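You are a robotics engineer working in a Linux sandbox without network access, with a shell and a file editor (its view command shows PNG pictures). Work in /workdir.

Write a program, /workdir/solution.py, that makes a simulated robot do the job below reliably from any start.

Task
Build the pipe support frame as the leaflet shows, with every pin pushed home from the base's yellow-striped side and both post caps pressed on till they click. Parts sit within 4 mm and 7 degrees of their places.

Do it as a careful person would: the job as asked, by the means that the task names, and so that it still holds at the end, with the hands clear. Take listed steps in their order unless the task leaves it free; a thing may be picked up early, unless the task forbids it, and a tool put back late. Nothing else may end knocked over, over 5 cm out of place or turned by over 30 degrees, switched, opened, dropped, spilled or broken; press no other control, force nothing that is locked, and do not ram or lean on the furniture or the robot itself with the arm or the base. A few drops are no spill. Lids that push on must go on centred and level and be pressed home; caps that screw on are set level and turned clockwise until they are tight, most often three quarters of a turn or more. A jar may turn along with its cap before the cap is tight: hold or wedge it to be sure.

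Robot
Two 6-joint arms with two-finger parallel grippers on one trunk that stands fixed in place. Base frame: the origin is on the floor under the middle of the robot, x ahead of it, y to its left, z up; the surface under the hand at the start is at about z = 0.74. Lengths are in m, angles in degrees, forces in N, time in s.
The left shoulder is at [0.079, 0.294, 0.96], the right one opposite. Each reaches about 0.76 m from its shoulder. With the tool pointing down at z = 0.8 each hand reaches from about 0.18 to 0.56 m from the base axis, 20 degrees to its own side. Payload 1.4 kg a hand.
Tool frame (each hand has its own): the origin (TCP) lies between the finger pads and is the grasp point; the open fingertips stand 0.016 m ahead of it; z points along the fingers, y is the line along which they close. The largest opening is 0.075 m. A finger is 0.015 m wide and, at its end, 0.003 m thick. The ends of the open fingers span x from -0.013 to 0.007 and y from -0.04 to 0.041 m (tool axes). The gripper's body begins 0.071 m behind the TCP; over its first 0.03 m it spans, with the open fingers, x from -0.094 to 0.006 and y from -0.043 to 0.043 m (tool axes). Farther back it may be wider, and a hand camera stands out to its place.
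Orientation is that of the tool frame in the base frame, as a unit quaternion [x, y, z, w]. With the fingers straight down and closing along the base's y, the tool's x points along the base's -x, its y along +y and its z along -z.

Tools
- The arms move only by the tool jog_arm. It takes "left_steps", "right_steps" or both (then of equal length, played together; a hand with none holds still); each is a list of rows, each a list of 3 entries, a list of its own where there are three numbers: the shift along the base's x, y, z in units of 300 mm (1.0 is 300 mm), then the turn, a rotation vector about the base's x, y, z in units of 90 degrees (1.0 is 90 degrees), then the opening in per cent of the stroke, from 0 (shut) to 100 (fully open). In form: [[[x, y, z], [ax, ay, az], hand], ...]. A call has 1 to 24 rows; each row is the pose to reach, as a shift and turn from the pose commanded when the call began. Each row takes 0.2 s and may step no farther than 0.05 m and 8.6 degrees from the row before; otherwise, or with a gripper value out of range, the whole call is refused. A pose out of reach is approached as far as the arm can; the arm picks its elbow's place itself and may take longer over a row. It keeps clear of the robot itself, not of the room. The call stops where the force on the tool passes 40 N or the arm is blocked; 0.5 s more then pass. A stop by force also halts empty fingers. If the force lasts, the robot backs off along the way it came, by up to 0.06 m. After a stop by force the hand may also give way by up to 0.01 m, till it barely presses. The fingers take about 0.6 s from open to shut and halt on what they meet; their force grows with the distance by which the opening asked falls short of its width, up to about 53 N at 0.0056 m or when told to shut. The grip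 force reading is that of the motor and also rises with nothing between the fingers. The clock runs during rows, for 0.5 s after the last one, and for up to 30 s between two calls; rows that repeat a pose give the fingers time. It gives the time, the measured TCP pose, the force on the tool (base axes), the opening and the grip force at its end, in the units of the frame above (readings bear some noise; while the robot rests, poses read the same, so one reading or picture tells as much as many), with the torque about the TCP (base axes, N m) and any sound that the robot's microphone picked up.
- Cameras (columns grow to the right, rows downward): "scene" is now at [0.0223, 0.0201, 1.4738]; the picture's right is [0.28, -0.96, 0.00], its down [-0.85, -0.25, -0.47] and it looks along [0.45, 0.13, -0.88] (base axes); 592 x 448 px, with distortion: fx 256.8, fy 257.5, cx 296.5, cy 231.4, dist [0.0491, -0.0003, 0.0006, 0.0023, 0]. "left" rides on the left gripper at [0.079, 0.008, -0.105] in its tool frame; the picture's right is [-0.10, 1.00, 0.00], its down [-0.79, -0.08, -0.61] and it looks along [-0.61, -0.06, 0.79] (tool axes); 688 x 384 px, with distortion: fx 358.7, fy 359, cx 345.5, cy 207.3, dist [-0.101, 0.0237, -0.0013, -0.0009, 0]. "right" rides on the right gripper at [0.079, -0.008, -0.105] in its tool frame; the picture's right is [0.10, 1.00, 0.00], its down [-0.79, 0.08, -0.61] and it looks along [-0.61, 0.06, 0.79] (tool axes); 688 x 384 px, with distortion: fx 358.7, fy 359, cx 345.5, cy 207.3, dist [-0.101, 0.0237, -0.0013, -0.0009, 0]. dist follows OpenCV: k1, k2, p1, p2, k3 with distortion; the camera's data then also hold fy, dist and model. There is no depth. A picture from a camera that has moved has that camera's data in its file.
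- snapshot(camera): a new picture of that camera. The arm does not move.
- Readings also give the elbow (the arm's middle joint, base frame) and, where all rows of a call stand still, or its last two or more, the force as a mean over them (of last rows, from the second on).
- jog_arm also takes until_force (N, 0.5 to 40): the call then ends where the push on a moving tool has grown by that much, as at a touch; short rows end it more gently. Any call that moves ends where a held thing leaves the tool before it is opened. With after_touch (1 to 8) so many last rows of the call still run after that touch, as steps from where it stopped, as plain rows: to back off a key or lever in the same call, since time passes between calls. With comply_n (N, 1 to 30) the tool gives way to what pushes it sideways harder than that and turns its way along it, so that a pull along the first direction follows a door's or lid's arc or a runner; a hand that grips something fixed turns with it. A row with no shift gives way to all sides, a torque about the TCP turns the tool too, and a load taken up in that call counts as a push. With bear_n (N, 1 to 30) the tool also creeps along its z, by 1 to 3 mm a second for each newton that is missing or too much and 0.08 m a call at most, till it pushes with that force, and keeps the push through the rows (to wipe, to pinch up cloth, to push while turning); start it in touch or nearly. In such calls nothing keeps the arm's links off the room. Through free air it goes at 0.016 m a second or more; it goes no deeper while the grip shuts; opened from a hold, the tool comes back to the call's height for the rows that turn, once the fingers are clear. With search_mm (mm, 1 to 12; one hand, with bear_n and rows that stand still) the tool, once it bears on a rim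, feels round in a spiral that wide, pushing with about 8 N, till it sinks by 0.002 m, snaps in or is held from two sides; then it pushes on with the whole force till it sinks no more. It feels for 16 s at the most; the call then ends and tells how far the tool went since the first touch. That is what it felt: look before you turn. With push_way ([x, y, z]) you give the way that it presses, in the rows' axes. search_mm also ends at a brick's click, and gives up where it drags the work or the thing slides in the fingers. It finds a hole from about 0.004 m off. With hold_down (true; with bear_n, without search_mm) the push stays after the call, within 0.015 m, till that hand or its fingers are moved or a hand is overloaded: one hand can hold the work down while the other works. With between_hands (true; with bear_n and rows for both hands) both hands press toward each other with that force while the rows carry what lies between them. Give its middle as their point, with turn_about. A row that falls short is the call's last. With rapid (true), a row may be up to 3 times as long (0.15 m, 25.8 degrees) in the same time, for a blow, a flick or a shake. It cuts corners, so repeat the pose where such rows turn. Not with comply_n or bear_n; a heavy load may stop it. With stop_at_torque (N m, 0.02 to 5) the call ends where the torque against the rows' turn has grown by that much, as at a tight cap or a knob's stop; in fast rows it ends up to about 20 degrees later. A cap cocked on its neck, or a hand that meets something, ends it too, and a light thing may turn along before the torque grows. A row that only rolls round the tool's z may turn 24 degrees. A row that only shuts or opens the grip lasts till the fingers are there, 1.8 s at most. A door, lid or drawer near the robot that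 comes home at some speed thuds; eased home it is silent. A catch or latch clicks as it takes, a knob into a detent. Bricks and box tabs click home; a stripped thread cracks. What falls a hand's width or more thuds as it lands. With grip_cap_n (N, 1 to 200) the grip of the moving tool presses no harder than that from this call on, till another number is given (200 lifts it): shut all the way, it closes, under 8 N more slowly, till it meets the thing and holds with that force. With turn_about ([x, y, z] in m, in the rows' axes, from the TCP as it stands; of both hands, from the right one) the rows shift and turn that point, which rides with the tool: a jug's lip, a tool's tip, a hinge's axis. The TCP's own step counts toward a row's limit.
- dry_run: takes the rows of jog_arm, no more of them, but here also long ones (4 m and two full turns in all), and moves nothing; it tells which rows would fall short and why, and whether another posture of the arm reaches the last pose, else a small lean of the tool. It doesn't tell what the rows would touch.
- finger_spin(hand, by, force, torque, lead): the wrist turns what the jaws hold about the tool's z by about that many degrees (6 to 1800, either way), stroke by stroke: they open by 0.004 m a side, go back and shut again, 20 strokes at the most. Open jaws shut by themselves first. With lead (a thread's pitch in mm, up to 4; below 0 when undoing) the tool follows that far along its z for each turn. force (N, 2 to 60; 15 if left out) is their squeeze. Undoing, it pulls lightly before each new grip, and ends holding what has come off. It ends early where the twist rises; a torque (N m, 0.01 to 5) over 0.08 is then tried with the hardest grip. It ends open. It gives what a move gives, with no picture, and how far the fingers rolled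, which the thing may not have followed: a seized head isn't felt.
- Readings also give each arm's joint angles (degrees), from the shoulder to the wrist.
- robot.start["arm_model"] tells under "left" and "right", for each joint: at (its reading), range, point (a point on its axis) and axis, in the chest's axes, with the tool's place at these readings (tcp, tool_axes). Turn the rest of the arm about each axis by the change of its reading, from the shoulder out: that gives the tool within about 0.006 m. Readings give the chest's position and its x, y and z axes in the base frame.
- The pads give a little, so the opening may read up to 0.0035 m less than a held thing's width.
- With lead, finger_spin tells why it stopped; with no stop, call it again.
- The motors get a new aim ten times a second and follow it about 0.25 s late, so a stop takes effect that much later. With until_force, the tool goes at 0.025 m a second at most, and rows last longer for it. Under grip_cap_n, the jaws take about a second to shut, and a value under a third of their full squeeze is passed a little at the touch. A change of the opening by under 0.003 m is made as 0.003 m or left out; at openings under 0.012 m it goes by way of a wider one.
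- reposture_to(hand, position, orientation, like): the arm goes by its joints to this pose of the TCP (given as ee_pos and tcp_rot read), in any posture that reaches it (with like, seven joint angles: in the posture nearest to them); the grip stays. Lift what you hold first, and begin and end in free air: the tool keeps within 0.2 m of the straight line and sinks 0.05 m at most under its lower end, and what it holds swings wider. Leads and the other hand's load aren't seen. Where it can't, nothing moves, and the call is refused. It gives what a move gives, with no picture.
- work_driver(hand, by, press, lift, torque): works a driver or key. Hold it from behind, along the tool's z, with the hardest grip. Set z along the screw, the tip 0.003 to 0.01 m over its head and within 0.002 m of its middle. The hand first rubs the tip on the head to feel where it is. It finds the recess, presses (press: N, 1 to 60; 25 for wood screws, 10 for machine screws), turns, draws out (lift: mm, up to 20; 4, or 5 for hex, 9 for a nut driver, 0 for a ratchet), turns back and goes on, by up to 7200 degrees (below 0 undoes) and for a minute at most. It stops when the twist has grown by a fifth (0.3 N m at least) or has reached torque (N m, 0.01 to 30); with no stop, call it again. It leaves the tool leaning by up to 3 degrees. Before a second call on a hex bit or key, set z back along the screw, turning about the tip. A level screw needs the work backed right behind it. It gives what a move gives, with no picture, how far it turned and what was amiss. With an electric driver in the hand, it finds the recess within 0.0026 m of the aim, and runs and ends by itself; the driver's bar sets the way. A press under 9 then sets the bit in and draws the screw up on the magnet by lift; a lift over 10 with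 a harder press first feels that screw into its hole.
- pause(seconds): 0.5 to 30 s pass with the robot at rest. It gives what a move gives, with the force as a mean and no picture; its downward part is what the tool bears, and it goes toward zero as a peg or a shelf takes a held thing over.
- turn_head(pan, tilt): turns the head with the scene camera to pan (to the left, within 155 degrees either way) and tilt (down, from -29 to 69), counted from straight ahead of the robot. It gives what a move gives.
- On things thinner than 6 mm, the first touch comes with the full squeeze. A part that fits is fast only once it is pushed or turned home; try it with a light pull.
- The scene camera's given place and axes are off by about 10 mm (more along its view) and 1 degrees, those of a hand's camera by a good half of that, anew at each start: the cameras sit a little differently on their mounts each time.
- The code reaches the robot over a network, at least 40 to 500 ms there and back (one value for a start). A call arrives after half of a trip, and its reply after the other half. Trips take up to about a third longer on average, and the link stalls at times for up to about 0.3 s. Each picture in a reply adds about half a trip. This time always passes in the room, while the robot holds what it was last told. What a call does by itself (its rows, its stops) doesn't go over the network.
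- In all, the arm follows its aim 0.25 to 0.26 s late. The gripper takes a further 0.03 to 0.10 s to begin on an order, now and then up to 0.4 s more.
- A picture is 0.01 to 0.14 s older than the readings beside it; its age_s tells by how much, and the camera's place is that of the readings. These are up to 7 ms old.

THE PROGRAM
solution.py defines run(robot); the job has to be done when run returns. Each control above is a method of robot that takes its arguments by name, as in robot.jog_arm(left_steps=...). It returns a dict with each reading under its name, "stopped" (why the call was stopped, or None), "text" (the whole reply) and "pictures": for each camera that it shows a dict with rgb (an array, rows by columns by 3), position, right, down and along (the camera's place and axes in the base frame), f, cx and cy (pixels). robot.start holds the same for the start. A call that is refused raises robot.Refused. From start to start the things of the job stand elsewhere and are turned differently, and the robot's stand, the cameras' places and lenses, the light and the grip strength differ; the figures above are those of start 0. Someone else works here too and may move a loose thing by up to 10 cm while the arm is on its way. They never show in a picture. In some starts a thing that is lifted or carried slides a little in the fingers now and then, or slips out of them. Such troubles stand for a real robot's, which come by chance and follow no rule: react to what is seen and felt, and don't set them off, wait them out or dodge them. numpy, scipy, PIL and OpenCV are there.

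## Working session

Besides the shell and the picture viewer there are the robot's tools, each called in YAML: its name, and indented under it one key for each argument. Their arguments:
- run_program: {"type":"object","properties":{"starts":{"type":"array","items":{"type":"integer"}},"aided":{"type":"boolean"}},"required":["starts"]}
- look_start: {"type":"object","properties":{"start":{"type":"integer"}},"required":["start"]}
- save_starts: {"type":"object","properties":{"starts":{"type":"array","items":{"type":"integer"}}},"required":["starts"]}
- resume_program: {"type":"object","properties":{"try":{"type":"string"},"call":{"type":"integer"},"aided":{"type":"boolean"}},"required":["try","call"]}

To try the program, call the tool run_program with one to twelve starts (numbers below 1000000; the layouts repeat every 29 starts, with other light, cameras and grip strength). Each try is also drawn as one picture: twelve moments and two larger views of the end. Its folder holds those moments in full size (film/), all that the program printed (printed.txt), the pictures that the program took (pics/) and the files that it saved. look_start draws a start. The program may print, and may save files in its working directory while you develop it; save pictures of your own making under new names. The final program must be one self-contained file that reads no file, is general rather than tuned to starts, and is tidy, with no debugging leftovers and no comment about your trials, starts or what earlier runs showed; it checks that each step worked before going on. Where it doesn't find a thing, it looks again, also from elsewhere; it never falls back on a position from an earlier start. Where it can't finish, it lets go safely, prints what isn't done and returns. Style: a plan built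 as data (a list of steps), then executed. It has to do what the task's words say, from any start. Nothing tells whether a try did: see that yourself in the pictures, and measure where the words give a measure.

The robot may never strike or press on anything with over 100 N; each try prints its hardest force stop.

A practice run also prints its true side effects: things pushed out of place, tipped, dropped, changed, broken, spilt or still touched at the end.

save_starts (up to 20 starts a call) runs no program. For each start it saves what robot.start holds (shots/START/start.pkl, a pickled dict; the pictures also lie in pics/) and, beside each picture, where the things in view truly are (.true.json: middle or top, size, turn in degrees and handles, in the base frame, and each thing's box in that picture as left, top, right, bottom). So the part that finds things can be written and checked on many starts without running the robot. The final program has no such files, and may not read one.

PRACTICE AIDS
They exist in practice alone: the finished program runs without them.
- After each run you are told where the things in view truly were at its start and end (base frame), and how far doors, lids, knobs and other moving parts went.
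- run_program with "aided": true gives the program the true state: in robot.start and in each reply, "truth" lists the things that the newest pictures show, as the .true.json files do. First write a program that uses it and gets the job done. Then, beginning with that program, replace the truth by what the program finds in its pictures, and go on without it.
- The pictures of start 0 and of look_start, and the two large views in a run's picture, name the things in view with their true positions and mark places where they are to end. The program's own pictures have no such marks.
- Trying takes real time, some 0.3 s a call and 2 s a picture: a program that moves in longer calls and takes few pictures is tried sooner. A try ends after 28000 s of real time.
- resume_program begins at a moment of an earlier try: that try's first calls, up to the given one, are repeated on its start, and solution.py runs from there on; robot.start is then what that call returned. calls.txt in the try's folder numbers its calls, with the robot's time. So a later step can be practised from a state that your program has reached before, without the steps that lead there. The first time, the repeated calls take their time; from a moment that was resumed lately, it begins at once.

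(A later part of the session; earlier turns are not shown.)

```bash
cd /workdir && sed -n 1051,1560p solution.py
```

```text
        """Straight in joint angles to a posture."""
        for count in itertools.count(rows):
            postures = np.linspace(self.wanted, goal, count + 1)
            path = self.readings(postures)
            short = all(distance < 0.03 and angle < 6.5 for distance, angle in map(gap, path, path[1:]))
            if short and np.abs(postures[1] - postures[0]).max() < 7:
                return self.bench.jog({self: postures[1:]}, touching)

    def glide(self, goal, pace=10, touching=False):
        """In a straight line to a pose, at pace mm a row."""
        postures = self.solve(line_between(self.frames(self.wanted)[0, 6], goal, pace, 4))
        if joint_slack(postures[-1]) < min(0.5, joint_slack(self.joints)):
            raise Setback(f"the {self.name} hand can't reach")
        return self.bench.jog({self: postures}, touching)

    def torques(self, posture, point, force):
        axes = self.frames(posture)[0, :6]
        return np.cross(axes[:, :3, 2], point - axes[:, :3, 3]) @ force

    def push(self, reply, way):
        """The force (N) with which the hand pushes along `way`, as a reply reads."""
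        return -np.dot(reply[self.name + "_wrist_force"], way)

    def lean(self, tool, point, force):
        """Bears on what the hand touches at point with a force (N), so that the joints' give leaves the tool's pose."""
        posture = self.solve(tool)
        return self.swing(posture + self.torques(posture, point, force) / STIFFNESS, touching=True, rows=3)

    def settle(self, goal, within=0.6):
        """Glides to a pose again and again till the joints' friction lets the tool rest within so many mm."""
        for _ in range(6):
            distance, angle = gap(self.tool, goal)
            if distance < within * MM and angle < 0.7 * within:
                break
            self.glide(goal, 4)

    def short_of(self, goal, way, points):
        """How far the hindmost of some points (tool axes) lies short of its place with the tool at goal."""
        return ((apply(goal, points) - apply(self.tool, points)) @ way).max()

    def run_up(self, goal, way, short):
        """Comes along `way` in small steps till it is so much short of goal, and again till it is dead on line."""
        for _ in range(3):
            for back in (7, 4.5, 2, 0):
                mark = pose(-way * (short + back * MM)) @ goal
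                self.glide(mark, 4)
            if np.linalg.norm(np.cross((mark - self.tool)[:3, 3], way)) < 0.6 * MM:
                break

    def probe(self, goal, way, marks, points):
        """Goes along `way` through marks (m short of goal) till something holds it up; gives how far short it stays."""
        levers = self.torques(self.joints, self.tool[:3, 3], way)
        lag = np.clip(HELD_UP * (levers ** 2 / STIFFNESS).sum() * DEG, 2 * MM, 4 * MM)
        for mark in marks:
            push = self.push(self.glide(pose(-way * mark) @ goal, 4, touching=True), way)
            short = self.short_of(goal, way, points)
            if short - mark > lag or push > 2 * HELD_UP and short - mark > MM:
                self.glide(pose(-way * (short - lag / 3)) @ goal, 4, touching=True)
                break
        return short

    def back_out(self):
        """Goes straight back to where the hand was last free."""
        goal, self.retreat = self.retreat, None
        self.glide(goal, 6, touching=True)

    def route(self, goal, more):
        """The postures at the corners of a way to a pose that keeps clear of everything known, and of more boxes."""
        ends = np.array([self.joints, self.solve(goal)])
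        if joint_slack(ends[1]) < 1:
            raise Setback(f"the {self.name} hand can't reach")
        obstacles = self.bench.obstacles(self, more=more)
        rooms = self.room(obstacles, ends)
        if rooms[1] < -3 * MM:
            raise Setback(f"the {self.name} hand has no room")
        tools = np.array([self.tool, goal])
        raised = [shift(z=up) @ tool @ shift(z=-back) @ spin(EY, -pitch) for tool in tools
                  for up in (0, 0.04, 0.1, 0.16) for back in (0, 0.05, 0.1) for pitch in (0, 25)]
        trails = [way_out(end, partial(self.room, obstacles), self.bench.rng) for end in ends]
        hints = np.vstack([self.solve(np.array(raised)), self.solve(self.parking)[None], *trails, self.trail[-30:]])
        for margin in self.bench.caution * MARGIN * np.array([1, 0.6, 0.35, 0.2, 0.2, 0.15]):
            def spare(joints):
                away = np.linalg.norm((joints[:, None] - ends) * LEVERS, axis=2)
                needed = np.minimum(rooms - 0.3 * np.abs(rooms) - 0.5 * MM + 4 * margin * away, margin).min(axis=1)
                return self.room(obstacles, joints) - needed

            route = find_route(*ends, hints, spare, self.bench.rng)
            if route is not None:
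                self.trail = np.vstack([self.trail, ends[0], route])
                return route
        raise Setback(f"the {self.name} hand finds no free way")

    def travel(self, goal, more=()):
        """Goes to a pose, and plans its way anew if it strays from it."""
        for _ in range(3):
            for corner in self.route(goal, more):
                self.swing(corner)
                self.take_up_lag(free=True)
                if gap(self.tool, self.frames(corner)[0, 6])[0] > 0.018:
                    break
            else:
                return
        raise Setback(f"the {self.name} hand stops short")

    @property
    def parked(self):
        return gap(self.tool, self.parking)[0] < 0.03

    def park(self):
        """Takes the hand out of the other's way and out of the scene camera's view of the table."""
        if not self.parked:
            self.travel(self.parking)

    def withdraw(self):
        """Backs the hand straight off whatever lies between or before its fingers."""
        sweeps = np.vstack([ways_out(self.tool[None], length)[0, :, 1:] for length in (0.06, 0.04, 0.02)])
        cost = self.rate(sweeps, self.bench.obstacles(self), least=-4 * MM, ample=20 * MM, laden=True)
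        if np.isfinite(cost.min()):
            self.glide(sweeps[(cost + np.repeat((0, 1.5, 3), 3)).argmin(), -1])

    def set_grip(self, opening, touching=False):
        self.opening = min(opening, STROKE)
        self.swing(self.wanted, touching, rows=4)

    def reopen(self, opening):
        """Sets the empty fingers to another opening, after backing off from whatever they would meet on the way."""
        if abs(opening - self.opening) > 3:
            obstacles, widths = self.bench.obstacles(self), np.linspace(self.width, opening, 8)
            for _ in range(2):
                if min(self.room(obstacles, self.joints, width)[0] for width in widths) < 4 * MM:
                    self.withdraw()
            self.set_grip(opening)


def ways_out(tools, length):
    """For each tool pose, three straight runs away from it: backwards, upwards and between the two."""
    back = -tools[:, None, :3, 2]
    ways = unit(back + np.array([0, 1, 100])[:, None] * EZ)
    return shifts(ways[:, :, None] * np.array([0, 0.25, 0.55, 1])[:, None] * length) @ tools[:, None, None]


# ---------------------------------------------------------------- the bench: things, arms and cameras

FIT_FLOOR = spread(0.3, 0.1)
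MOUNT_DOUBT = spread((5, 4, 6), 0.6)
NUDGED = spread((25, 25, 0.3), (0.05, 0.05, 12))
SUPPORT = {"base": 0.5, "post": 0.5, "bar": 0.5, "pin": 0.5, "cradle": 0.55, "cap": 0.5, "rack": 0.4, "holder": 0.4,
           "leaflet": 0.5}


def size_of(cov):
    """How far off, in m, a point some 2 cm from a pose's origin may be."""
    return np.sqrt(np.diag(cov) @ [1, 1, 1, 4e-4, 4e-4, 4e-4] / 3)


class Thing:
    """A thing on the bench. The belief holds its pose in its parent's axes: an arm's, the base's, or the room's.

    Its credit is 1 once it has been seen from close by, and falls below 0 when it is missed.
    """

    def __init__(self, kind):
        self.kind, self.shape, self.parent, self.credit = kind, SHAPES[kind], None, 0
        self.lie, self.tried = None, []

    @property
    def loose(self):
        return self.parent is None and self.kind in GRIPS

    def distrust(self):
        self.credit = min(self.credit, 0)


class Bench:
    def __init__(self, robot):
        self.robot, self.belief, self.rng = robot, Belief(), np.random.default_rng(0)
        self.things, self.keep_out, self.caution, self.clicked = [], [], 1.6, False
        self.arms = [Arm(self, "left", 1), Arm(self, "right", -1)]
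        carriers = {"scene": None, **{arm.name: arm for arm in self.arms}}
        self.lenses = {name: Picture(robot.start["pictures"][name], arm) for name, arm in carriers.items()}
        self.table_edges = None
        self.belief.set("scene", np.eye(4), spread((6, 6, 11), 0.9))
        for arm in self.arms:
            arm.take_in(robot.start)
            arm.command = arm.joints
            near_enough = Fit(arm.reading, np.diag([1 / 0.007 ** 2] * 3 + [0] * 3))
            self.belief.learn(arm.guess(), near_enough, FIT_FLOOR)

    def other(self, arm):
        return self.arms[arm is self.arms[0]]

    def of_kind(self, kind):
        return [thing for thing in self.things if thing.kind == kind]

    def guess(self, thing):
        if isinstance(thing, Arm):
            return thing.guess()
        return self.guess(thing.parent) @ self.belief[thing] if thing.parent else self.belief[thing]

    def place(self, thing):
        if isinstance(thing, Arm):
            return thing.tool
        return self.place(thing.parent) @ self.belief.means[thing] if thing.parent else self.belief.means[thing]

    def put(self, thing, parent, place, cov):
        """From now on the thing stands at place in its parent's axes."""
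        for arm in self.arms:
            arm.load = thing if arm is parent else None if arm.load is thing else arm.load
        thing.parent = parent
        self.belief.set(thing, place, cov)
        if thing not in self.things:
            self.things.append(thing)
        return thing

    def lose(self, thing):
        """Forgets a thing that is no longer where it was."""
        self.put(thing, None, np.eye(4), spread(0, 0))
        self.things.remove(thing)

    def bodies(self, things):
        return [(self.place(thing), thing.shape.bulk) for thing in things]

    def obstacles(self, arm=None, but=(), more=(), arms=True):
        """All that the arm has to keep clear of, but for some things, and with more bodies."""
        bodies = self.bodies(thing for thing in self.things if thing not in but and not (arm and thing.parent is arm))
        others = self.other(arm).bodies() if arm and arms else []
        return Obstacles([(np.eye(4), ROOM), *self.keep_out, *bodies, *others, *more])

    def table_room(self, points):
        """How far inside the job's part of the table top some points lie."""
        return -(points[..., :2] @ self.table_edges[:, :2].T + self.table_edges[:, 2]).max(axis=-1)

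    def gap_to_fixtures(self, thing, places):
        """The least room between a thing at some places and all that is not to be moved."""
        fixtures = self.bodies(other for other in self.things if not (other.parent or other.loose or other is thing))
        return Obstacles(self.keep_out + fixtures).room([(places.reshape(-1, 4, 4), thing.shape.skin, 0)]).min()

    def loose_in(self, bodies, within=0.012):
        """The loose parts that lie in or close by some boxes."""
        obstacles = Obstacles(bodies)
        return [part for part in self.things
                if part.loose and obstacles.room([(self.place(part)[None], part.shape.skin, 0)])[0] < within]

    def bumped(self, arms):
        """Some hands have met what they weren't to meet, which may have shifted the base or the parts round them."""
        for part in self.loose_in([arm.bodies()[0] for arm in arms], 0.04):
            part.distrust()
        for base in self.of_kind("base"):
            self.belief.loosen(base, NUDGED / 25)

    def jog(self, paths, touching=False):
        """Leads arms through equally long runs of postures. Unless they are touching, their trims follow their lag."""
        count = len(next(iter(paths.values())))
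        for first in range(0, count, 22):
            pieces = {arm: path[first:first + 22] for arm, path in paths.items()}
            reply = self.robot.jog_arm(**{arm.name + "_steps": arm.rows(piece) for arm, piece in pieces.items()})
            self.clicked |= any(sound in str(reply.get("heard")) for sound in ("snap", "click"))
            for arm in self.arms:
                arm.take_in(reply)
            cut_short = reply["stopped"] or any("hand out of reach" in key for key in reply)
            for arm, piece in pieces.items():
                arm.command = piece[-1] + arm.trim
                if cut_short:
                    arm.take_in(self.robot.pause(seconds=0.5))
                    arm.command, arm.trim = arm.joints, np.zeros(6)
                elif first + 22 >= count and not touching:
                    way = unit((arm.readings(arm.command)[0] - arm.reading)[:3, 3])
                    arm.take_up_lag(free=arm.push(reply, way) < HELD_UP)
            if reply["stopped"]:
                self.bumped(paths)
                raise Setback(reply["stopped"])
            if cut_short:
                break
        return reply

    # ------------------------------------------------------------ seeing

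    def snap(self, arm=None):
        """A picture by a hand's camera, or by the scene camera."""
        name = arm.name if arm else "scene"
        picture = self.lenses[name] = Picture(self.robot.snapshot(camera=name)["pictures"][name], arm)
        return picture

    def eye(self, picture):
        return picture.arm.camera() if picture.arm else self.belief.fixed(picture.given) @ self.belief["scene"]

    def screens(self, arm, but=()):
        """What may stand between the arm's camera and a thing, other than its own hand."""
        found = [(self.place(thing), thing.shape.solids, 0.8 * MM) for thing in self.things if thing not in but]
        for other in self.arms:
            if other is not arm:
                limbs = other.bodies()[1:]
                found.append((other.tool, hand_solids(round(other.width)), 3 * MM))
                found += [(place, [Solid(list(itertools.product(*bulk[0])))], 0) for place, bulk in limbs]
        return found + [(np.eye(4), [STAND], 3 * MM)]

    def screen_off(self, picture, camera, screens, place, shape, slack=0.0):
        """Tells the picture which of the screens may hide a shape at place from a camera."""
        back = inverse(camera)
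        picture.blockers = []
        if picture.arm:
            hand = inverse(self.belief.means[picture.arm, "camera"])
            picture.blockers.append((hand, hand_solids(round(picture.arm.width)), 1.2 * MM))
        target = apply(back @ place, shape.skin)
        seen = picture.project(target)
        low, high, far = seen.min(axis=0) - 8 - slack, seen.max(axis=0) + 8 + slack, target[:, 2].max()
        for where, solids, margin in screens:
            corners = apply(back @ where, np.vstack([solid.corners for solid in solids]))
            pixels = picture.project(corners)
            if corners[:, 2].min() < far and corners[:, 2].max() > 0 and (
                    corners[:, 2].min() < 0.02 or ((pixels.max(axis=0) > low) & (pixels.min(axis=0) < high)).all()):
                picture.blockers.append((back @ where, solids, margin))

    def match(self, picture, thing, slack=0):
        """Fits a thing in a picture; slack is the covariance of a move that it may have made."""
        eye = self.eye(picture)
        guess = eye.inverse() @ self.guess(thing)
        self.screen_off(picture, eye.mean, self.screens(picture.arm, [thing]), self.place(thing), thing.shape, 40)
        return fit(picture, thing.shape, guess.mean, self.belief.doubt(guess) + FIT_FLOOR + slack)

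    def measure(self, picture, thing):
        """Refines a thing's pose from a picture. Gives None if too little of it shows, else whether it is there."""
        found = self.match(picture, thing)
        if found.points < 12 + 15 * found.freedom:
            return None
        if found.support < SUPPORT[thing.kind] or found.worth < SUPPORT[thing.kind] - 0.04 or found.surprise > 30:
            return False
        self.belief.learn(self.eye(picture).inverse() @ self.guess(thing), found, FIT_FLOOR)
        return True

    def follow(self, pictures, thing, slack):
        """Looks whether a thing has made a move of covariance slack, and takes that over. Gives whether it has."""
        means, start = self.belief.means, self.belief.means[thing]
        back = start @ inverse(self.place(thing))
        options = [back @ self.eye(picture).mean @ self.match(picture, thing, slack).place for picture in pictures]
        scores = []
        for option in (start, *options):
            means[thing] = option
            fits = [self.match(picture, thing, 0 if option is start else slack / 100) for picture in pictures]
            scores.append(np.mean([found.worth * found.points / (found.points + 10) for found in fits]))
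        best = int(np.argmax(scores[1:]))
        moved = scores[1 + best] > max(scores[0] + 0.08, SUPPORT[thing.kind] - 0.05)
        means[thing] = options[best] if moved else start
        if moved:
            self.belief.loosen(thing, slack / 10)
        return moved

    def measure_hand(self, arm, pictures):
        """Learns how the camera sits on the hand, from the two pictures in which the fingers show best."""
        fits = []
        for picture in pictures:
            picture.blockers = []
            fits.append(fit(picture, hand_shape(round(arm.width)), inverse(MOUNTS[arm.name]), MOUNT_DOUBT, 4))
        for found in sorted(fits, key=lambda found: found.support)[-2:]:
            if found.support > 0.6:
                self.belief.learn(self.belief[arm, "camera"].inverse(), found, spread((0.7, 0.3, 1.2), 0.3))

    def look(self, arm, thing, slack, landmarks=()):
        """Takes a picture and measures a thing that may have moved by slack; gives whether it was seen."""
        picture = self.snap(arm)
        for landmark in landmarks:
            self.measure(picture, landmark)
        self.follow([picture], thing, slack)
        if self.measure(picture, thing):
            return True
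        self.belief.loosen(thing, slack / 10)
        return bool(self.measure(picture, thing))

    def viewpoints(self, arm, point, distances, more=()):
        """Tool poses, free to take, from which the arm's camera has a point in the part that the fingers leave open."""
        mount = self.belief.means[arm, "camera"]
        yaws = np.arange(-100, 101, 25) - 25 * arm.side + self.rng.uniform(-12, 12)
        tools = np.array([pose(point) @ tool_turn(yaw, pitch) @ pose(-apply(mount, unit([0, -0.22, 1]) * distance))
                          for yaw in yaws for pitch in (-15, 0, 15, 30, 45) for distance in distances])
        obstacles, margin = self.obstacles(arm, more=more), self.caution * 0.018
        cost = sum(arm.rate(tools[:, None], obstacles, opening, margin, 2 * margin) for opening in (STROKE, 20))
        joints = arm.solve(tools)
        return tools[np.isfinite(cost) & (np.abs(joints[:, 5]) < 100) & (joints[:, 2] > STRETCHED + 4)]

    def best_view(self, arm, point, things, wanted, more=(), unlike=()):
        """The tool pose, unlike some, from which a look at the things leaves least doubt about the wanted guesses."""
        tools = self.viewpoints(arm, point, (0.17, 0.23, 0.31), more)
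        tools = tools[[all(gap(tool, other)[1] > 20 for other in unlike) for tool in tools]] if len(tools) else tools
        tools = tools[self.rng.permutation(len(tools))[:36]]
        picture, mount = self.lenses[arm.name], self.belief.means[arm, "camera"]
        guesses = [self.guess(thing) for thing in things]
        screens = [self.screens(arm, [thing]) for thing in things]
        here, best = arm.joints, (np.inf, None)
        for tool, joints in zip(tools, arm.solve(tools)):
            arm.joints = joints
            eye = arm.camera().inverse()
            arm.joints = here
            slopes, noises = [], []
            for thing, guess, screen in zip(things, guesses, screens):
                self.screen_off(picture, tool @ mount, screen, guess.mean, thing.shape)
                outline = Outline(picture, thing.shape, (eye @ guess).mean)
                if len(outline.at) >= 20:
                    jacobian = outline.jacobian()
                    slopes.append((eye @ guess).slope)
                    noises.append(np.linalg.inv((jacobian.T * outline.weight) @ jacobian + np.eye(6)) + FIT_FLOOR)
            if slopes:
                left = [self.belief.doubt_after(guess, np.vstack(slopes), block_diag(*noises)) for guess in wanted]
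                score = max(map(size_of, left)) * (1 + 0.3 * np.linalg.norm((joints - here) * LEVERS))
                best = min(best, (score, tool), key=lambda pair: pair[0])
        return best[1]


# ---------------------------------------------------------------- ways to hold the parts, and their places

PAD = np.array([-1, 0, 6]) * MM
FINGERTIP = np.array([1, 0, 16]) * MM
FINGER_END = np.array([(-4, 0, 16), (7, 0, 16)]) * MM
JAWS = {"y": np.eye(4), "-y": spin(EZ, 180), "x": spin(EZ, 90), "z": spin(EX, 90), "-z": spin(EX, -90)}


class Grips:
    """The ways to hold or push a kind of part: the tool's poses in its axes, its widths there (mm) and their costs.

    Each way comes from a spot (point in mm, axis along which the jaws close, width, cost) and a lean
    about that axis. The twins are the turns that leave the part looking the same.
    """

    def __init__(self, spots, leans, best_lean, twins, contact=PAD):
        ways = [(pose(np.array(point) * MM) @ JAWS[axis] @ tool_turn(0, lean) @ pose(-contact), width,
                 cost + min(((abs(lean) - best_lean) / 50) ** 2, 2))
                for point, axis, width, cost in spots for lean in leans]
        self.holds, self.widths, self.costs = map(np.array, zip(*ways))
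        self.twins, self.every = np.array(twins), np.ones(len(ways), bool)


def turns_about(axis, count):
    return [spin(axis, 360 * i / count) for i in range(count)]


# How far (degrees) the jaws may be off level, and turned off a part's faces, as they close on a part
# that is to be built in, carried aside, or only dragged.
LEVEL = np.array([(0, 0)])
CANTS = np.array([(0, 0), (-9, 0), (9, 0)])
AWKWARD = np.array([sign * np.array(off) for off in ((17, 0), (25, 0), (0, 12), (0, 24)) for sign in (-1, 1)])
ALL_ROUND = range(-170, 181, 10)
GRIPS = {
    "post": Grips([((0, 0, z), "y", 30, cost) for z, cost in ((168, 0), (148, 0), (117, 0.2), (85, 0.5))],
                  ALL_ROUND, 20, turns_about(EZ, 4)),
    "bar": Grips([*(((side * x, 0, 18), "y", 30, (x / 35) ** 2) for side in (-1, 1) for x in (15, 30, 40, 50, 58)),
                  *(((x, 11, 15), "-z", 30, 8 + (x / 35) ** 2) for x in (-35, 0, 35))],
                 (-40, -32, *range(-24, 25, 4), 32, 40), 0,
                 [turn @ flip for turn in turns_about(EZ, 2) for flip in (np.eye(4), shift(z=0.03) @ spin(EX, 180))]),
    "pin": Grips([((-33, 0, 5), "y", 18, 0), ((-36, 0, 5), "y", 18, 0.5), ((-34, 0, 7.5), "y", 18, 1),
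                  ((-30, 0, 7.5), "-y", 18, 1)],
                 (-30, -20, -10, 0, 10, *range(20, 51, 5)), 35, turns_about(EX, 36)),
    "cradle": Grips([((0, 0, 20), "y", 39, 0), ((0, 0, 27), "x", 44, 0.3),
                     ((12, 0, 5), "y", 39, 3), ((-12, 0, 20), "y", 39, 3), ((0, 0, 14), "x", 44, 3),
                     ((0, 15, 5), "x", 44, 4), ((0, -15, 5), "x", 44, 4),
                     *(((x, y, 15), axis, 30, 4) for x, y in ((17, 15), (-17, 15), (17, -15)) for axis in ("z", "-z"))],
                    ALL_ROUND, 10, turns_about(EZ, 2)),
    "cap": Grips([((0, 0, 18), "y", 36, 0), ((14, 0, 7), "y", 36, 3), ((9, 0, 24), "y", 36, 4),
                  ((0, 0, -3.5), "y", PLUG_WIDTH, 6),
                  *(((7, 0, CAP_HEIGHT / 2), axis, CAP_HEIGHT, 4) for axis in ("z", "-z"))],
                 ALL_ROUND, 10, turns_about(EZ, 4)),
}
PUSHES = {
    "post": Grips([((0, 0, POST_LENGTH), "y", 24, 0)], range(-20, 21, 10), 0, turns_about(EZ, 4), FINGERTIP),
    "bar": Grips([((x, 0, BAR_HEIGHT), "y", 12, abs(x) / 10) for x in (-30, -15, 15, 30)],
                 range(-30, 31, 10), 0, turns_about(EZ, 2), FINGERTIP),
    "pin": Grips([((-PIN_TIP - 2, 0, 0), "y", 0, 0)], range(30, 76, 5), 55, turns_about(EX, 36), FINGERTIP),
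    "cradle": Grips([((0, 0, 22), "y", 0, 0)], range(-30, 31, 10), 0, turns_about(EZ, 4), FINGERTIP),
    "cap": Grips([((0, 0, CAP_HEIGHT), "y", 0, 0)], range(-20, 21, 5), 0, turns_about(EZ, 24), FINGERTIP),
}
# How each kind can lie on the table; the first is the one from which it is built in.
RESTS = {
    "post": [np.eye(4), shift(-0.095, 0, 0.015) @ spin(EY, 90)],
    "bar": [np.eye(4), shift(0, 0.015, 0.02) @ spin(EX, 90)],
    "pin": [shift(z=0.0069) @ spin(EY, 5.6)],
    "cradle": [np.eye(4), shift(z=0.03) @ spin(EX, 180), shift(0, 0.015, 0.0195) @ spin(EX, 90),
               shift(0.015, 0, 0.022) @ spin(EY, -90)],
    "cap": [np.eye(4), shift(z=0.023) @ spin(EX, 180), shift(0.012, 0, 0.018) @ spin(EY, -90)],
}


@dataclass(eq=False)
class Slot:
    """A part's place in the base's axes. It slides in by `travel` (m) along `way`, led by the parts in `led_by`."""
    name: str
    kind: str
    place: np.ndarray
    way: np.ndarray
    travel: float
    led_by: tuple = ()
    part: Thing = None
    tried_by: Counter = field(default_factory=Counter)


def post_slot(side):
    return Slot(f"{SIDES[side]} post", "post", shift(side * POST_X * MM, 0, PLATE * MM), -EZ, (SOCKET_TOP - PLATE) * MM)


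def pin_slot(post, hole):
    in_socket = PLATE + hole < SOCKET_TOP
    face = SOCKET_HALF if in_socket else POST_HALF
    place = post.place @ shift(0, (-face - PIN_SHOULDER) * MM, hole * MM) @ spin(EZ, 90)
    return Slot(f"pin at {hole} mm in the {post.name}", "pin", place, EY, (PIN_TIP - PIN_SHOULDER) * MM,
                () if in_socket else (post,))


def bar_slot(name, posts, hole):
    place = shift(z=(PLATE + hole + HOLE) * MM)
    return Slot(f"{name} crossbar", "bar", place, -EZ, (POST_LENGTH - hole - HOLE) * MM, posts)


def cradle_slot(bar):
```

```bash
cd /workdir && sed -n 1561,2080p solution.py
```

```text
    place = bar.place @ shift(z=(BAR_HEIGHT - CRADLE_LEGS) * MM)
    return Slot(f"cradle on the {bar.name}", "cradle", place, -EZ, CRADLE_LEGS * MM, (bar,))


def cap_slot(post):
    place = post.place @ shift(z=(POST_LENGTH - CAP_PLUG) * MM)
    return Slot(f"cap on the {post.name}", "cap", place, -EZ, CAP_PLUG * MM, (post,))


SIDES = {-1: "left", 1: "right"}


def leaflet_slots():
    """The places in the order in which the leaflet fills them."""
    posts = tuple(post_slot(side) for side in SIDES)
    lower, upper = (bar_slot(name, posts, hole) for name, hole in zip(("lower", "upper"), RINGED_HOLES))
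    return [*posts,
            *(pin_slot(post, POST_HOLES[0]) for post in posts),
            *(pin_slot(post, RINGED_HOLES[0]) for post in posts),
            lower,
            cradle_slot(lower),
            *(pin_slot(post, RINGED_HOLES[1]) for post in posts),
            upper,
            cradle_slot(upper),
            *(cap_slot(post) for post in posts)]


HOVER = 0.012
PLAY = 14


def by_width(grips, chosen, rate):
    """Costs for the chosen ways to hold, rated in groups of one width; inf for the others."""
    costs = None
    for width in np.unique(grips.widths[chosen]):
        group = np.flatnonzero(chosen & (grips.widths == width))
        found = rate(grips.holds[group], width)
        costs = np.full((len(chosen), *found.shape[1:]), np.inf) if costs is None else costs
        costs[group] = found
    return costs


def pick_sweeps(place, holds, twins, cants):
    """Tool poses up from a part at place, by hold, twin, cant, way out and distance. Steep jaws grip less deep."""
    tools = place @ twins @ holds[:, None]
    axes = unit(np.cross(tools[..., :3, 1], EZ))
    turns = (axes[:, :, None] * cants[:, :1] + EZ * cants[:, 1:]) * DEG
    turns = Rotation.from_rotvec(turns.reshape(-1, 3)).as_matrix()
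    canted = np.repeat(tools[:, :, None], len(cants), axis=2) @ pose(PAD)
    canted[..., :3, :3] = turns.reshape(*canted.shape[:3], 3, 3) @ canted[..., :3, :3]
    backs = shifts(-PAD - 0.5 * MM * np.maximum(np.abs(cants[:, :1]) - CANTS.max(), 0) * EZ)
    return ways_out((canted @ backs).reshape(-1, 4, 4), 0.05).reshape(*tools.shape[:2], len(cants), 3, 4, 4, 4)


def pick_costs(arm, grips, place, obstacles, chosen, cants, least):
    """What it costs to take a part from place, by hold, twin, cant and way in."""
    def rate(holds, width):
        sweeps = pick_sweeps(place, holds, grips.twins, cants)
        cost = np.full(sweeps.shape[:4], np.inf)
        jaws = sweeps[:, :, 0, 0, 0, 2, :3]
        live = (np.abs(jaws[..., 1]) < (0.3 if len(grips.twins) > 4 else 0.72)) & (jaws[..., 2] < 0.1)
        if live.any():
            rated = arm.rate(sweeps[live].reshape(-1, 4, 4, 4), obstacles, width + PLAY, least)
            cost[live] = rated.reshape(-1, *cost.shape[2:])
        return cost + (8 * jaws[..., 1, None, None]) ** 2 + ((cants / (9, 15)) ** 2).sum(axis=1, keepdims=True)

    return by_width(grips, chosen, rate)


def put_sweeps(goals, way, travel, holds):
    """Tool poses from a part's goals back out of its place, by hold, goal and distance."""
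    backs = shifts(-way * np.r_[np.linspace(0, travel, 2 + int(travel / 0.03)), travel + HOVER][:, None])
    return backs @ (goals @ holds[:, None])[:, :, None]


def put_costs(arm, grips, goals, way, travel, obstacles, chosen, least=LEEWAY):
    """What it costs to bring a part to each of some goals, by hold and goal."""
    def rate(holds, width):
        sweeps = put_sweeps(goals, way, travel, holds)
        return arm.rate(sweeps.reshape(-1, *sweeps.shape[2:]), obstacles, width + 8, least).reshape(sweeps.shape[:2])

    return by_width(grips, chosen, rate)


# ---------------------------------------------------------------- finding things by their colours

WOOD, GREY, RED, NEAR_RED, BLUE, AMBER, DARK, BRIGHT_LINE = range(8)
NOWHERE = np.zeros(3)
SLATE = np.array([-0.04, 0, 0.03])
WEARERS = {RED: ("pin", "post"), NEAR_RED: ("pin", "post"), BLUE: ("cradle",),
           BRIGHT_LINE: ("pin", "post", "bar", "holder", "leaflet")}


def ramp(values, low, high):
    return np.clip(2 * (values - low) / (high - low) - 1, -1, 1)


def lattice(x, y, z):
    return list(itertools.product(x, y, z))


def colour_cast(picture):
    """A camera's tint, as logs by channel, going by the open grey fingers or by the robot's slate stand."""
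    if picture.arm:
        camera, points, tint = MOUNTS[picture.arm.name], lattice((-25, -15, -5), (-45, 45), range(-45, -15, 3)), 0
    else:
        camera, points, tint = picture.given, lattice(range(60, 140, 10), range(-150, 151, 15), [860]), SLATE
    logs = np.log(picture.sample(picture.project(apply(inverse(camera), np.array(points) * MM))[None])[0] + 8)
    return np.median(logs - logs[:, 1:2], axis=0) - tint


def colour_maps(picture, cast, blur):
    """How much each pixel is of each colour, from -1 to 1, going by the colour of the table top."""
    red, green, blue = np.moveaxis(np.log(picture.smooth + 8) - cast.astype(np.float32), 2, 0)
    tan = (red - blue > 0.3) & (np.abs(red - green - 0.27) < 0.23) & (green > 3.9)
    if tan.mean() < 0.03:
        return np.zeros((8, *red.shape), np.float32)
    warm = (red - blue) / np.median((red - blue)[tan])
    pink, bright = red - green - warm * np.median((red - green)[tan]), green - np.median(green[tan])
    reds = ramp(cv2.GaussianBlur(pink, (0, 0), 0.6), 0.03, 0.12)
    small, large = (np.ones((2 * int(size * blur) + 1,) * 2) for size in (1, 7))
    maps = (np.minimum(ramp(warm, 0.4, 0.75), -reds),
            np.minimum(-ramp(warm, 0.35, 0.75), ramp(warm, -1.3, -0.6)),
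            cv2.dilate(reds, small),
            cv2.dilate(reds, large),
            -ramp(warm, -1.1, -0.4),
            np.minimum(ramp(warm, 0.95, 1.35), -reds),
            -ramp(bright, -0.8, 0.2),
            ramp(cv2.dilate(cv2.morphologyEx(bright, cv2.MORPH_TOPHAT, large), small), 0.08, 0.3))
    return np.array([cv2.GaussianBlur(layer, (0, 0), blur / 2) for layer in maps])


class Marks:
    """Points of a thing (mm) at which a colour shows, or with a weight below 0, doesn't.

    A point counts where both of its normals face the camera, with a cosine of `slant` at least.
    """

    def __init__(self, colour, weight, points, first=NOWHERE, second=NOWHERE, slant=0.15):
        self.colour, self.weight, self.points, self.slant = colour, weight, np.array(points, float) * MM, slant
        self.normals = [np.broadcast_to(normal, self.points.shape) for normal in (first, second)]


def halo(colour, weight, limits, margin, count=2):
    """Marks just outside a box's outline, from whichever side it is seen."""
    limits, rows = np.array(limits, float), []
    for a, b in itertools.permutations(range(3), 2):
        for up_a, up_b, share in itertools.product((0, 1), (0, 1), (np.arange(count) + 0.5) / count):
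            first, second = np.eye(3)[a] * (2 * up_a - 1), np.eye(3)[b] * (2 * up_b - 1)
            point = limits @ [1 - share, share]
            point[[a, b]] = limits[a, up_a], limits[b, up_b]
            rows.append((point + margin * (first + second), first, -second))
    return Marks(colour, weight, *map(np.array, zip(*rows)))


def post_rings():
    rows = [(apply(turn, (POST_HALF, dy, z + dz)), turn[:3, 0]) for turn in turns_about(EZ, 4) for z in RINGED_HOLES
            for dy, dz in ((-6.5, 0), (6.5, 0), (0, -6.5), (0, 6.5))]
    return Marks(RED, 3, *map(np.array, zip(*rows)), slant=0.4)


def post_top(half):
    return lattice((-half, 0, half), (-half, 0, half), [POST_LENGTH])


LETTERING = [Marks(BRIGHT_LINE, 0.7 * side, lattice(np.arange(-30, 31, 4), (-44 * side, -38 * side), [PLATE]))
             for side in (1, -1)]
# The turns that leave a thing looking much the same.
REVERSALS = {"base": spin(EZ, 180), "post": shift(z=sum(RINGED_HOLES) * MM) @ spin(EX, 180)}
MARKS = {
    "post": [Marks(NEAR_RED, 0.5, lattice([0], [0], RINGED_HOLES)),
             Marks(BRIGHT_LINE, 1, [point for point in post_top(14) if any(point[:2])], EZ, slant=0.8),
             Marks(DARK, 0.5, lattice((-4, 4), (-4, 4), [POST_LENGTH]), EZ, slant=0.8), post_rings(),
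             Marks(RED, -1, lattice([0], [0], (15, 30, 100, 170, 180))),
             Marks(GREY, 1, post_top(13.5)),
             Marks(DARK, 0.5, lattice((-10, 10), (-10, 10), [3])),
             halo(WOOD, 0.5, square(0, POST_HALF, 0, POST_LENGTH), 6)],
    "leaflet": [Marks(GREY, 1, lattice([0], (-195, 0, 195), (12, 70))),
                Marks(GREY, 1.5, lattice([0], np.arange(-200, 201, 50), (8, 40, 140, 270))),
                Marks(WOOD, 1, lattice([-12], np.arange(-200, 201, 40), [-5])),
                Marks(WOOD, 1, lattice([0], (-225, 225), (10, 35, 60)))],
    "base": [Marks(GREY, 1, lattice((-125, 0, 125), (-42, 42), [PLATE])),
             Marks(GREY, 1, lattice(np.linspace(-133, 133, 7), (-48, 0, 48), [PLATE])),
             halo(GREY, -2, ((-140, 140), (-55, 55), (0, PLATE)), 7, 4),
             Marks(DARK, 0.5, lattice((-POST_X, POST_X), (-8, 8), (30, 50))), *LETTERING],
    "bar": [Marks(GREY, 1, lattice((-70, -25, 25, 70), [0], [BAR_HEIGHT])),
            Marks(GREY, 1, lattice((-65, -35, -15, 15, 35, 65), (-9, 9), [BAR_HEIGHT])),
            Marks(GREY, 1, lattice((-118, -100, -82, 82, 100, 118), (-18, 18), [BAR_HEIGHT])
                  + lattice((-118, 118), [0], [BAR_HEIGHT])),
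            halo(GREY, -2, ((-120, 120), (-17, 17), (0, BAR_HEIGHT)), 7, 4),
            Marks(DARK, 0.5, lattice((-POST_X, POST_X), (-5, 5), [22]))],
    "rack": [Marks(RED, 3, lattice((-35, -25), (-52, 0, 52), [23])),
             Marks(RED, -1, lattice([-30], (-78, -26, 26, 78), [23])),
             Marks(GREY, 2, lattice((-10, 5, 30), (-52, 0, 52), [23])),
             Marks(WOOD, 1, lattice((0, 30), (-26, 26), [5]))],
    "holder": [Marks(AMBER, 2, lattice((-9, 9), (-9, 9), (15, 33))),
               Marks(DARK, 2, lattice((-9, 9), (-9, 9), (15, 33))),
               halo(DARK, -2, square(0, 21, 5, 36), 6), Marks(BRIGHT_LINE, 1, lattice((-28, 28), (-28, 28), [5.5]))],
    "cradle": [Marks(BLUE, 2, lattice((-15, 15), (-13, 13), (14, 22))),
               halo(BLUE, -1, ((-22, 22), (-19.5, 19.5), (0, 30)), 4)],
    "cap": [Marks(GREY, 2, lattice((-13, 13), (-13, 13), (12, 20))),
            halo(GREY, -2, square(0, 18, CAP_PLUG - 3, CAP_HEIGHT), 5),
            Marks(DARK, 1, lattice((-13, 13), (-13, 13), (10, 16)))],
    "pin": [Marks(RED, 2, lattice((-37, -23), (-3, 3), [0])),
            halo(RED, -1, ((-PIN_TIP, PIN_HEAD), (-8, 8), (-8, 8)), 6),
            Marks(GREY, 2, lattice(np.arange(-12, 37, 6), [0], [0])),
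            Marks(BRIGHT_LINE, 1, lattice(np.arange(-12, 37, 6), [0], [0]))],
}


class Sighting:
    """A picture as colours, with what is known to stand at each pixel and how far off."""

    def __init__(self, bench, picture, cast):
        self.bench, self.picture = bench, picture
        width, height = picture.size
        self.rays = picture.rays(np.mgrid[:height, :width][::-1].reshape(2, -1).T).reshape(height, width, 3)
        self.camera = self.depths = self.owners = None
        self.redraw()
        blur = max(0.7, 1.5 * MM * picture.focal[0] / (self.camera[2, 3] - TABLE + 0.05))
        self.maps, self.glare = colour_maps(picture, cast, blur), (1 + ramp(picture.smooth[..., 1], 232, 250)) / 2

    def redraw(self):
        bench, arm = self.bench, self.picture.arm
        self.camera = bench.eye(self.picture).mean
        self.depths, self.owners = np.full(self.rays.shape[:2], np.inf), np.full(self.rays.shape[:2], -1)
        screens = bench.screens(arm) + ([(arm.tool, hand_solids(round(arm.width)), MM)] if arm else [])
        for owner, (place, solids, margin) in enumerate(screens):
            local = inverse(place) @ self.camera
            for solid in solids if solids is not SHAPES["rack"].solids else ():
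                corners = apply(inverse(local), solid.corners)
                pixels = self.picture.project(corners)
                low, high = np.maximum([pixels.min(axis=0) - 12, pixels.max(axis=0) + 12], 0).astype(int)
                window = np.s_[low[1]:high[1], low[0]:high[0]] if corners[:, 2].min() > 0.02 else np.s_[:, :]
                rays = self.rays[window]
                if rays.size and corners[:, 2].max() > 0:
                    depths = 2 * solid.entry(local[:3, 3], apply(local, 2 * rays.reshape(-1, 3)), margin + 2 * MM)
                    depths = depths.reshape(rays.shape[:2])
                    self.owners[window][depths < self.depths[window]] = owner
                    self.depths[window] = np.minimum(self.depths[window], depths)

    def read(self, thing, marks, turn, spots):
        """For a thing turned so, at each spot: how some marks agree, the share that shows, and whether any could."""
        eye = (self.camera[:3, 3] - spots - turn[:3, 3]) @ turn[:3, :3]
        facing = np.all([unit(eye) @ normal.T >= marks.slant * normal.any(axis=1) for normal in marks.normals], axis=0)
        points = apply(inverse(self.camera) @ turn, marks.points) + (spots @ self.camera[:3, :3])[:, None]
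        pixels = np.rint(self.picture.project(points)).astype(int)
        inside = np.clip(pixels, 0, self.picture.size - 1)
        at = inside[..., 1], inside[..., 0]
        free = self.depths[at] > (points[..., 2] if marks.colour in WEARERS else 9)
        wearers = [i for i, other in enumerate(self.bench.things) if other.kind in WEARERS.get(marks.colour, ())]
        free &= ~np.isin(self.owners[at], wearers)
        if thing in self.bench.things:
            free |= self.owners[at] == self.bench.things.index(thing)
        shows = facing & free & (inside == pixels).all(axis=2) & (points[..., 2] > 0.02)
        agreement = self.maps[marks.colour][at] * np.sign(marks.weight)
        if marks.colour in (WOOD, GREY):
            agreement += self.glare[at] * np.maximum(0.4 - agreement, 0)
        shares = shows / np.maximum(facing.sum(axis=1, keepdims=True), 1)
        return (agreement * shares).sum(axis=1) * abs(marks.weight), shares.sum(axis=1), facing.any(axis=1)

    def rate(self, thing, place):
        """How well the colours that show agree with a thing at place (-1 to 1), and the share of it that shows."""
        scores, shares, live = np.hstack([self.read(thing, marks, place, NOWHERE[None]) for marks in MARKS[thing.kind]])
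        weights = live * np.abs([marks.weight for marks in MARKS[thing.kind]])
        return scores.sum() / max(shares @ weights, 1e-6), min(shares[0], shares @ weights / weights.sum())

    def lead(self, thing, place):
        """By how much (-2 to 2) the colours favour a thing at place over the same thing reversed."""
        if thing.kind == "base":
            return sum(self.read(thing, marks, place, NOWHERE[None])[0][0] for marks in LETTERING) / 0.7
        local = inverse(self.camera) @ place
        local = settle(self.picture, DRILLING, local, local, spread(20, (10, 10, 2))).place
        return self.footing(local) - self.footing(local @ REVERSALS["post"])

    def footing(self, local):
        """How plainly (-1 to 1) a post's metal goes on past its first hole as it does at the foot: 24 mm, not 20."""
        face = min((local @ turn for turn in turns_about(EZ, 4)), key=lambda face: face[:3, 0] @ face[:3, 3])
        heights = POST_HOLES[0] - np.array((16, 22, 27))
        points = apply(face, np.array(lattice([POST_HALF], (-8, -4, 0, 4, 8), heights)) * MM)
        shows = self.picture.shows(points).reshape(-1, 3).all(axis=1)
        pixels = self.picture.project(points).reshape(-1, 3, 2)
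        metal, between, beyond = np.swapaxes(np.log(self.picture.sample(pixels) + 8), 0, 1)
        plain = np.minimum(np.linalg.norm(pixels[:, 0] - pixels[:, 2], axis=1) / 8, 1) ** 2
        step = beyond - metal
        likeness = ((beyond + metal - 2 * between) * step).sum(axis=1) / ((step ** 2).sum(axis=1) + 0.1)
        return np.mean(shows * plain * np.clip(likeness, -1, 1))

    def likely_places(self, thing, lie, spots):
        """Unlike places whose colours suit a thing, the best first, among a lie's turns at some spots."""
        found, every = [], MARKS[thing.kind]
        seen = self.picture.project(apply(inverse(self.camera), spots))
        spots = spots[((seen > -30) & (seen < self.picture.size + 30)).all(axis=1)]
        for turn in lie.turns():
            keys = [self.read(thing, every[key], turn, spots)[0] / every[key].weight for key in lie.keys]
            live = spots[np.max(keys, axis=0) > 0.2]
            scores = sum(self.read(thing, marks, turn, live)[0] for marks in every)
            found += [(scores[i], turn, live[i]) for i in np.argsort(-scores)[:40]]
        places, total = [], sum(abs(marks.weight) for marks in every)
        for score, turn, spot in sorted(found, key=lambda entry: -entry[0])[:1500]:
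            place = pose(spot) @ turn
            unlike = (np.abs(apply(place - other, thing.shape.skin)).max() > 0.012 for other in places)
            if score > 0.15 * total and all(unlike):
                places.append(place)
                yield place


# ---------------------------------------------------------------- knowing where everything is

COUNTS = {"rack": 2, "post": 2, "leaflet": 1, "base": 1, "bar": 2, "holder": 2, "cradle": 2, "cap": 2, "pin": 6}
ORDER = "rack", "pin", "leaflet", "base", "bar", "post", "holder", "cradle", "cap", "pin"
LANDMARKS = "base", "rack", "bar"
HEAD_VIEWS = (0, 58), (12, 62), (-12, 55)
GRID = 4 * MM
CLOSE = 0.48
JOB_MARGIN = 0.23
LEAST_PATCH, WIDEST_CUT = 0.01, 0.14


@dataclass
class Lie:
    """Some ways in which a kind of thing may lie."""
    rests: list
    yaws: range
    support: float      # the share of its edges that has to show
    stride: int = 1     # how coarsely to look
    tip: float = 0.05   # how far it may tip, in degrees
    two_ways: bool = False
    keys: tuple = (0,)  # the marks of which one has to show
    tries: int = 6      # how many places are fitted
    edges: int = 40     # how many points of its edges have to be in view

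    def turns(self):
        return [spin(EZ, yaw) @ rest for rest in self.rests for yaw in self.yaws]

    def doubt(self, mm):
        return spread((mm, mm, 0.3 + self.tip), (self.tip, self.tip, self.yaws.step))


@dataclass
class Find:
    worth: float
    lie: Lie
    place: np.ndarray
    found: Fit
    sure: bool

    def beats(self, likelier):
        """Whether it is clearly better than a find of the thing lying in a likelier way."""
        return self.worth > likelier.worth + (0.12 if self.sure else 0.25)


def leaning_post(degrees):
    height = POST_LENGTH / 2 * abs(np.sin(degrees * DEG)) + POST_HALF * np.cos(degrees * DEG)
    return shift(z=height * MM) @ spin(EY, 90 - degrees) @ shift(z=-POST_LENGTH / 2 * MM)


def leaning_pin(degrees):
    return shift(z=(PIN_TIP * abs(np.sin(degrees * DEG)) + (2 if degrees > 0 else 8)) * MM) @ spin(EY, degrees)


def heaped(rests, yaw_step, support, edges, stride=1):
    """The ways to lie wholly or partly on something low, such as the base's plate, as a part may after a fall."""
    return [Lie([shift(z=PLATE * MM) @ rest], range(0, 360, yaw_step), support, stride, tip=8, tries=10, edges=edges)
            for rest in rests]


LIES = {
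    "rack": [Lie([np.eye(4)], range(-3, 4, 3), 0.4)],
    "post": [Lie(RESTS["post"][:1], range(0, 90, 13), 0.5, keys=(0, 1, 2)),
             Lie([leaning_post(degrees) for degrees in (0, -15, 15, -30, 30, 45)], range(0, 360, 8), 0.58,
                 tip=8, two_ways=True)],
    "leaflet": [Lie([spin(EY, LEAFLET_LEAN)], range(-24, 25, 3), 0.5, stride=2, tip=0.5)],
    "base": [Lie([np.eye(4)], range(0, 360, 5), 0.55, stride=2, two_ways=True)],
    "bar": [Lie(RESTS["bar"][:1], range(0, 180, 4), 0.62), Lie(RESTS["bar"][1:], range(0, 180, 4), 0.66)],
    "holder": [Lie([np.eye(4)], range(-3, 4, 3), 0.4)],
    "cradle": [Lie(RESTS["cradle"][:1], range(0, 180, 15), 0.55),
               *(Lie([rest], range(0, 360, 15), 0.6, tries=18) for rest in RESTS["cradle"][1:])],
    "cap": [Lie(RESTS["cap"][:1], range(0, 90, 15), 0.65), Lie(RESTS["cap"][1:2], range(0, 90, 15), 0.65),
            Lie(RESTS["cap"][2:], range(0, 360, 15), 0.75, tip=5)],
    "pin": [Lie([RESTS["pin"][0], *map(leaning_pin, (-15, -30, 20))], range(0, 360, 10), 0.55, tip=6)],
}
HEAPED = {"bar": heaped([spin(EY, 6) @ rest for rest in RESTS["bar"]], 6, 0.66, 250, stride=2),
          "cradle": heaped(RESTS["cradle"], 15, 0.68, 90),
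          "cap": heaped(RESTS["cap"], 15, 0.85, 90),
          "pin": heaped([RESTS["pin"][0], leaning_pin(-15)], 10, 0.65, 90)}
IN_RACK = Lie([np.eye(4)], range(0, 1, 3), 0.5, tip=1)


class Surveyor:
    def __init__(self, bench):
        self.bench, self.belief = bench, bench.belief
        self.head_views, self.vacated, self.upset = itertools.cycle(HEAD_VIEWS), [], False
        self.casts = {picture.arm: colour_cast(picture) for picture in bench.lenses.values()}
        self.grid = np.array([[(x, y, TABLE) for y in np.arange(-0.8, 0.8, GRID)] for x in np.arange(0.12, 0.85, GRID)])

    def sight(self, picture):
        return Sighting(self.bench, picture, self.casts[picture.arm])

    def map_table(self, sighting):
        """Takes the table top to be the least rectangle round its wood, which the things on it may cut into patches."""
        wood = sighting.read(None, Marks(WOOD, 1, [NOWHERE]), np.eye(4), self.grid.reshape(-1, 3))[0] > 0.3
        wood = cv2.morphologyEx(wood.reshape(self.grid.shape[:2]).astype(np.uint8), cv2.MORPH_OPEN, np.ones((5, 5)))
        patches = cv2.connectedComponents(wood)[1]
        wood &= np.bincount(patches.flat)[patches] > LEAST_PATCH / GRID ** 2
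        if not wood.any():
            raise Setback("the table isn't to be seen")
        groups = wood * cv2.connectedComponents(cv2.dilate(wood, np.ones((int(WIDEST_CUT / GRID),) * 2)))[1]
        top = self.grid[groups == 1 + np.bincount(groups.flat)[1:].argmax(), :2]
        self.bench.table_edges = ConvexHull(cv2.boxPoints(cv2.minAreaRect(top.astype(np.float32)))).equations

    def fence_off(self):
        """Keeps the hands off the other job, which lies beyond the left rack."""
        end = max(self.bench.place(rack)[1, 3] for rack in self.bench.of_kind("rack")) + JOB_MARGIN
        self.bench.table_edges = np.vstack([self.bench.table_edges, (0, 1, 0.04 - end)])
        self.bench.keep_out = [(np.eye(4), np.array([((0, 1), (end, 1), (TABLE, TABLE + 0.06)),
                                                     ((0.35, 1), (end + 0.15, 1), (TABLE, TABLE + 0.3))]))]

    def candidates(self, sighting, thing):
        """For each way in which the thing may lie, the likeliest first: that way, and places that its colours suit."""
        if thing.kind == "pin":
            seats = [self.bench.place(rack) @ seat for rack in self.bench.of_kind("rack") for seat in RACK_SEATS]
            yield IN_RACK, [seat for seat in seats if np.prod(sighting.rate(thing, seat)) > 0.1]
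            if len(self.bench.of_kind("post")) < COUNTS["post"]:
                return
        kinds = "base", "bar", "holder", thing.kind, {"holder": "rack", "post": "pin"}.get(thing.kind)
        others = [other for other in self.bench.things if other is not thing and other.kind in kinds]
        obstacles = Obstacles([(shift(z=-2.5 * MM) @ place, bulk) for place, bulk in self.bench.bodies(others)])
        core = 0.85 * thing.shape.skin
        for lie in LIES[thing.kind] + (HEAPED.get(thing.kind, []) if self.upset and sighting.picture.arm else []):
            spots = self.grid[::lie.stride, ::lie.stride].reshape(-1, 3)
            places = sighting.likely_places(thing, lie, spots[self.bench.table_room(spots) > -0.03])
            apart = (place for place in places if obstacles.room([(place[None], core, 0)])[0] > -2 * MM)
            as_before = [self.bench.place(thing)] if thing.lie is lie and thing.kind in GRIPS else []
            places = itertools.chain(as_before, itertools.islice(apart, lie.tries))
            turns = (np.eye(4), REVERSALS[thing.kind]) if lie.two_ways else (np.eye(4),)
            yield lie, (place @ turn for place in places for turn in turns)

    def appraise(self, sighting, thing, lie, place):
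        """Fits a thing near a place that its colours suit; gives None if the picture doesn't bear it out."""
        bench, picture, camera = self.bench, sighting.picture, sighting.camera
        sight = place[:3, 3] - camera[:3, 3]
        cov = lie.doubt(3 * lie.stride) + block_diag(np.outer(sight, sight) / 80 ** 2, spread(0, (0.7, 0.7, 0))[3:, 3:])
        bench.screen_off(picture, camera, bench.screens(picture.arm, [thing]), place, thing.shape, 20)
        shape = FULL_RACK if thing.kind == "rack" else thing.shape
        found = fit(picture, shape, inverse(camera) @ place, in_axes(place, cov))
        score, share = sighting.rate(thing, camera @ found.place)
        close = bool(picture.arm) and np.linalg.norm(sight) < CLOSE
        needed = lie.support * (1 if picture.arm else 0 if lie is IN_RACK else 0.9)
        if share > 0.4 and score > 0.3 and found.support >= needed and found.points > lie.edges:
            lead = sighting.lead(thing, camera @ found.place) if lie.two_ways else 0
            sure = close and share > 0.6 and (lead > 0.3 or not lie.two_ways)
            return Find(found.worth + 0.5 * score + 0.3 * share + 0.2 * min(lead, 0), lie, place, found, sure)

    def search(self, sighting, thing):
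        """Puts a thing where a picture shows it best; gives whether it does show it."""
        best, rivals, known = None, [], thing in self.bench.things and thing.kind != "leaflet"
        for lie, places in self.candidates(sighting, thing):
            finds = [find for place in places if (find := self.appraise(sighting, thing, lie, place))]
            fair = [find for find in finds
                    if (find.sure or not known or gap(find.place, self.bench.place(thing))[0] < 0.015)
                    and all(find.beats(rival) for rival in rivals if gap(find.place, rival.place)[0] < 0.04)]
            rivals += finds
            find = max(fair, key=lambda find: find.worth, default=None)
            if find and (not best or find.beats(best)):
                best = find
            if best and (best.worth > (1.55 if best.sure else 1.3) or lie is IN_RACK):
                break
        if best and (best.sure or not known):
            self.bench.put(thing, None, best.place, in_axes(best.place, best.lie.doubt(30)))
            guess = self.bench.eye(sighting.picture).inverse() @ self.bench.guess(thing)
            self.belief.learn(guess, best.found, FIT_FLOOR if best.sure else spread(2, 1.5))
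            thing.lie, thing.credit = best.lie, int(best.sure or thing.kind in ("rack", "leaflet"))
            sighting.redraw()
        return bool(best)

    def review(self, sighting, thing):
        """Checks a thing against a picture. One that isn't sure is found afresh from close by, or given up."""
        place = self.bench.place(thing)
        score, share = sighting.rate(thing, place)
        close = sighting.picture.arm and np.linalg.norm((sighting.camera - place)[:3, 3]) < CLOSE
        if share > 0.7 and score < 0.1 and (close or not sighting.picture.arm):
            thing.credit = min(thing.credit, 0) - 1
        if share > 0.7 and thing.credit < 1 and (close or thing.kind == "leaflet") and not self.search(sighting, thing):
            thing.credit -= 1
            if thing.credit < -2:
                self.vacated.append(place[:3, 3])
                self.bench.lose(thing)
                sighting.redraw()

    def scan(self, sighting, kinds=ORDER):
        """Checks the things of some kinds against a picture, and looks in it for those that are missing."""
        for kind in kinds:
            for thing in self.bench.of_kind(kind):
                if thing.parent is None and (kind not in ("rack", "holder") or thing.credit < 1):
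                    self.review(sighting, thing)
            while sum(thing.credit >= 0 for thing in self.bench.of_kind(kind)) < COUNTS[kind]:
                if not self.search(sighting, Thing(kind)):
                    break
            if sum(thing.credit > 0 for thing in self.bench.of_kind(kind)) >= COUNTS[kind]:
                for thing in self.bench.of_kind(kind):
                    if thing.credit < 1:
                        self.bench.lose(thing)
                        sighting.redraw()

    def unknown(self):
        """The layer over the table in which things may stand unseen, and distances to look from."""
        posts = self.bench.of_kind("post")
        tall = sum(post.credit > 0 or self.bench.place(post)[2, 2] > 0.9 for post in posts) < COUNTS["post"]
        layer = np.array([((0.17, 1), (-1, 1), (TABLE, TABLE + (POST_LENGTH * MM if tall else 0.04)))])
        return [(np.eye(4), layer)], np.array((0.36, 0.43) if tall else (0.27, 0.33))

    def overview(self):
        pan, tilt = next(self.head_views)
        self.bench.robot.turn_head(pan=pan, tilt=tilt)
        return self.sight(self.bench.snap())

    def first_look(self):
        """Takes both hands up and aside, and finds what the scene camera can."""
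        for arm in self.bench.arms:
```

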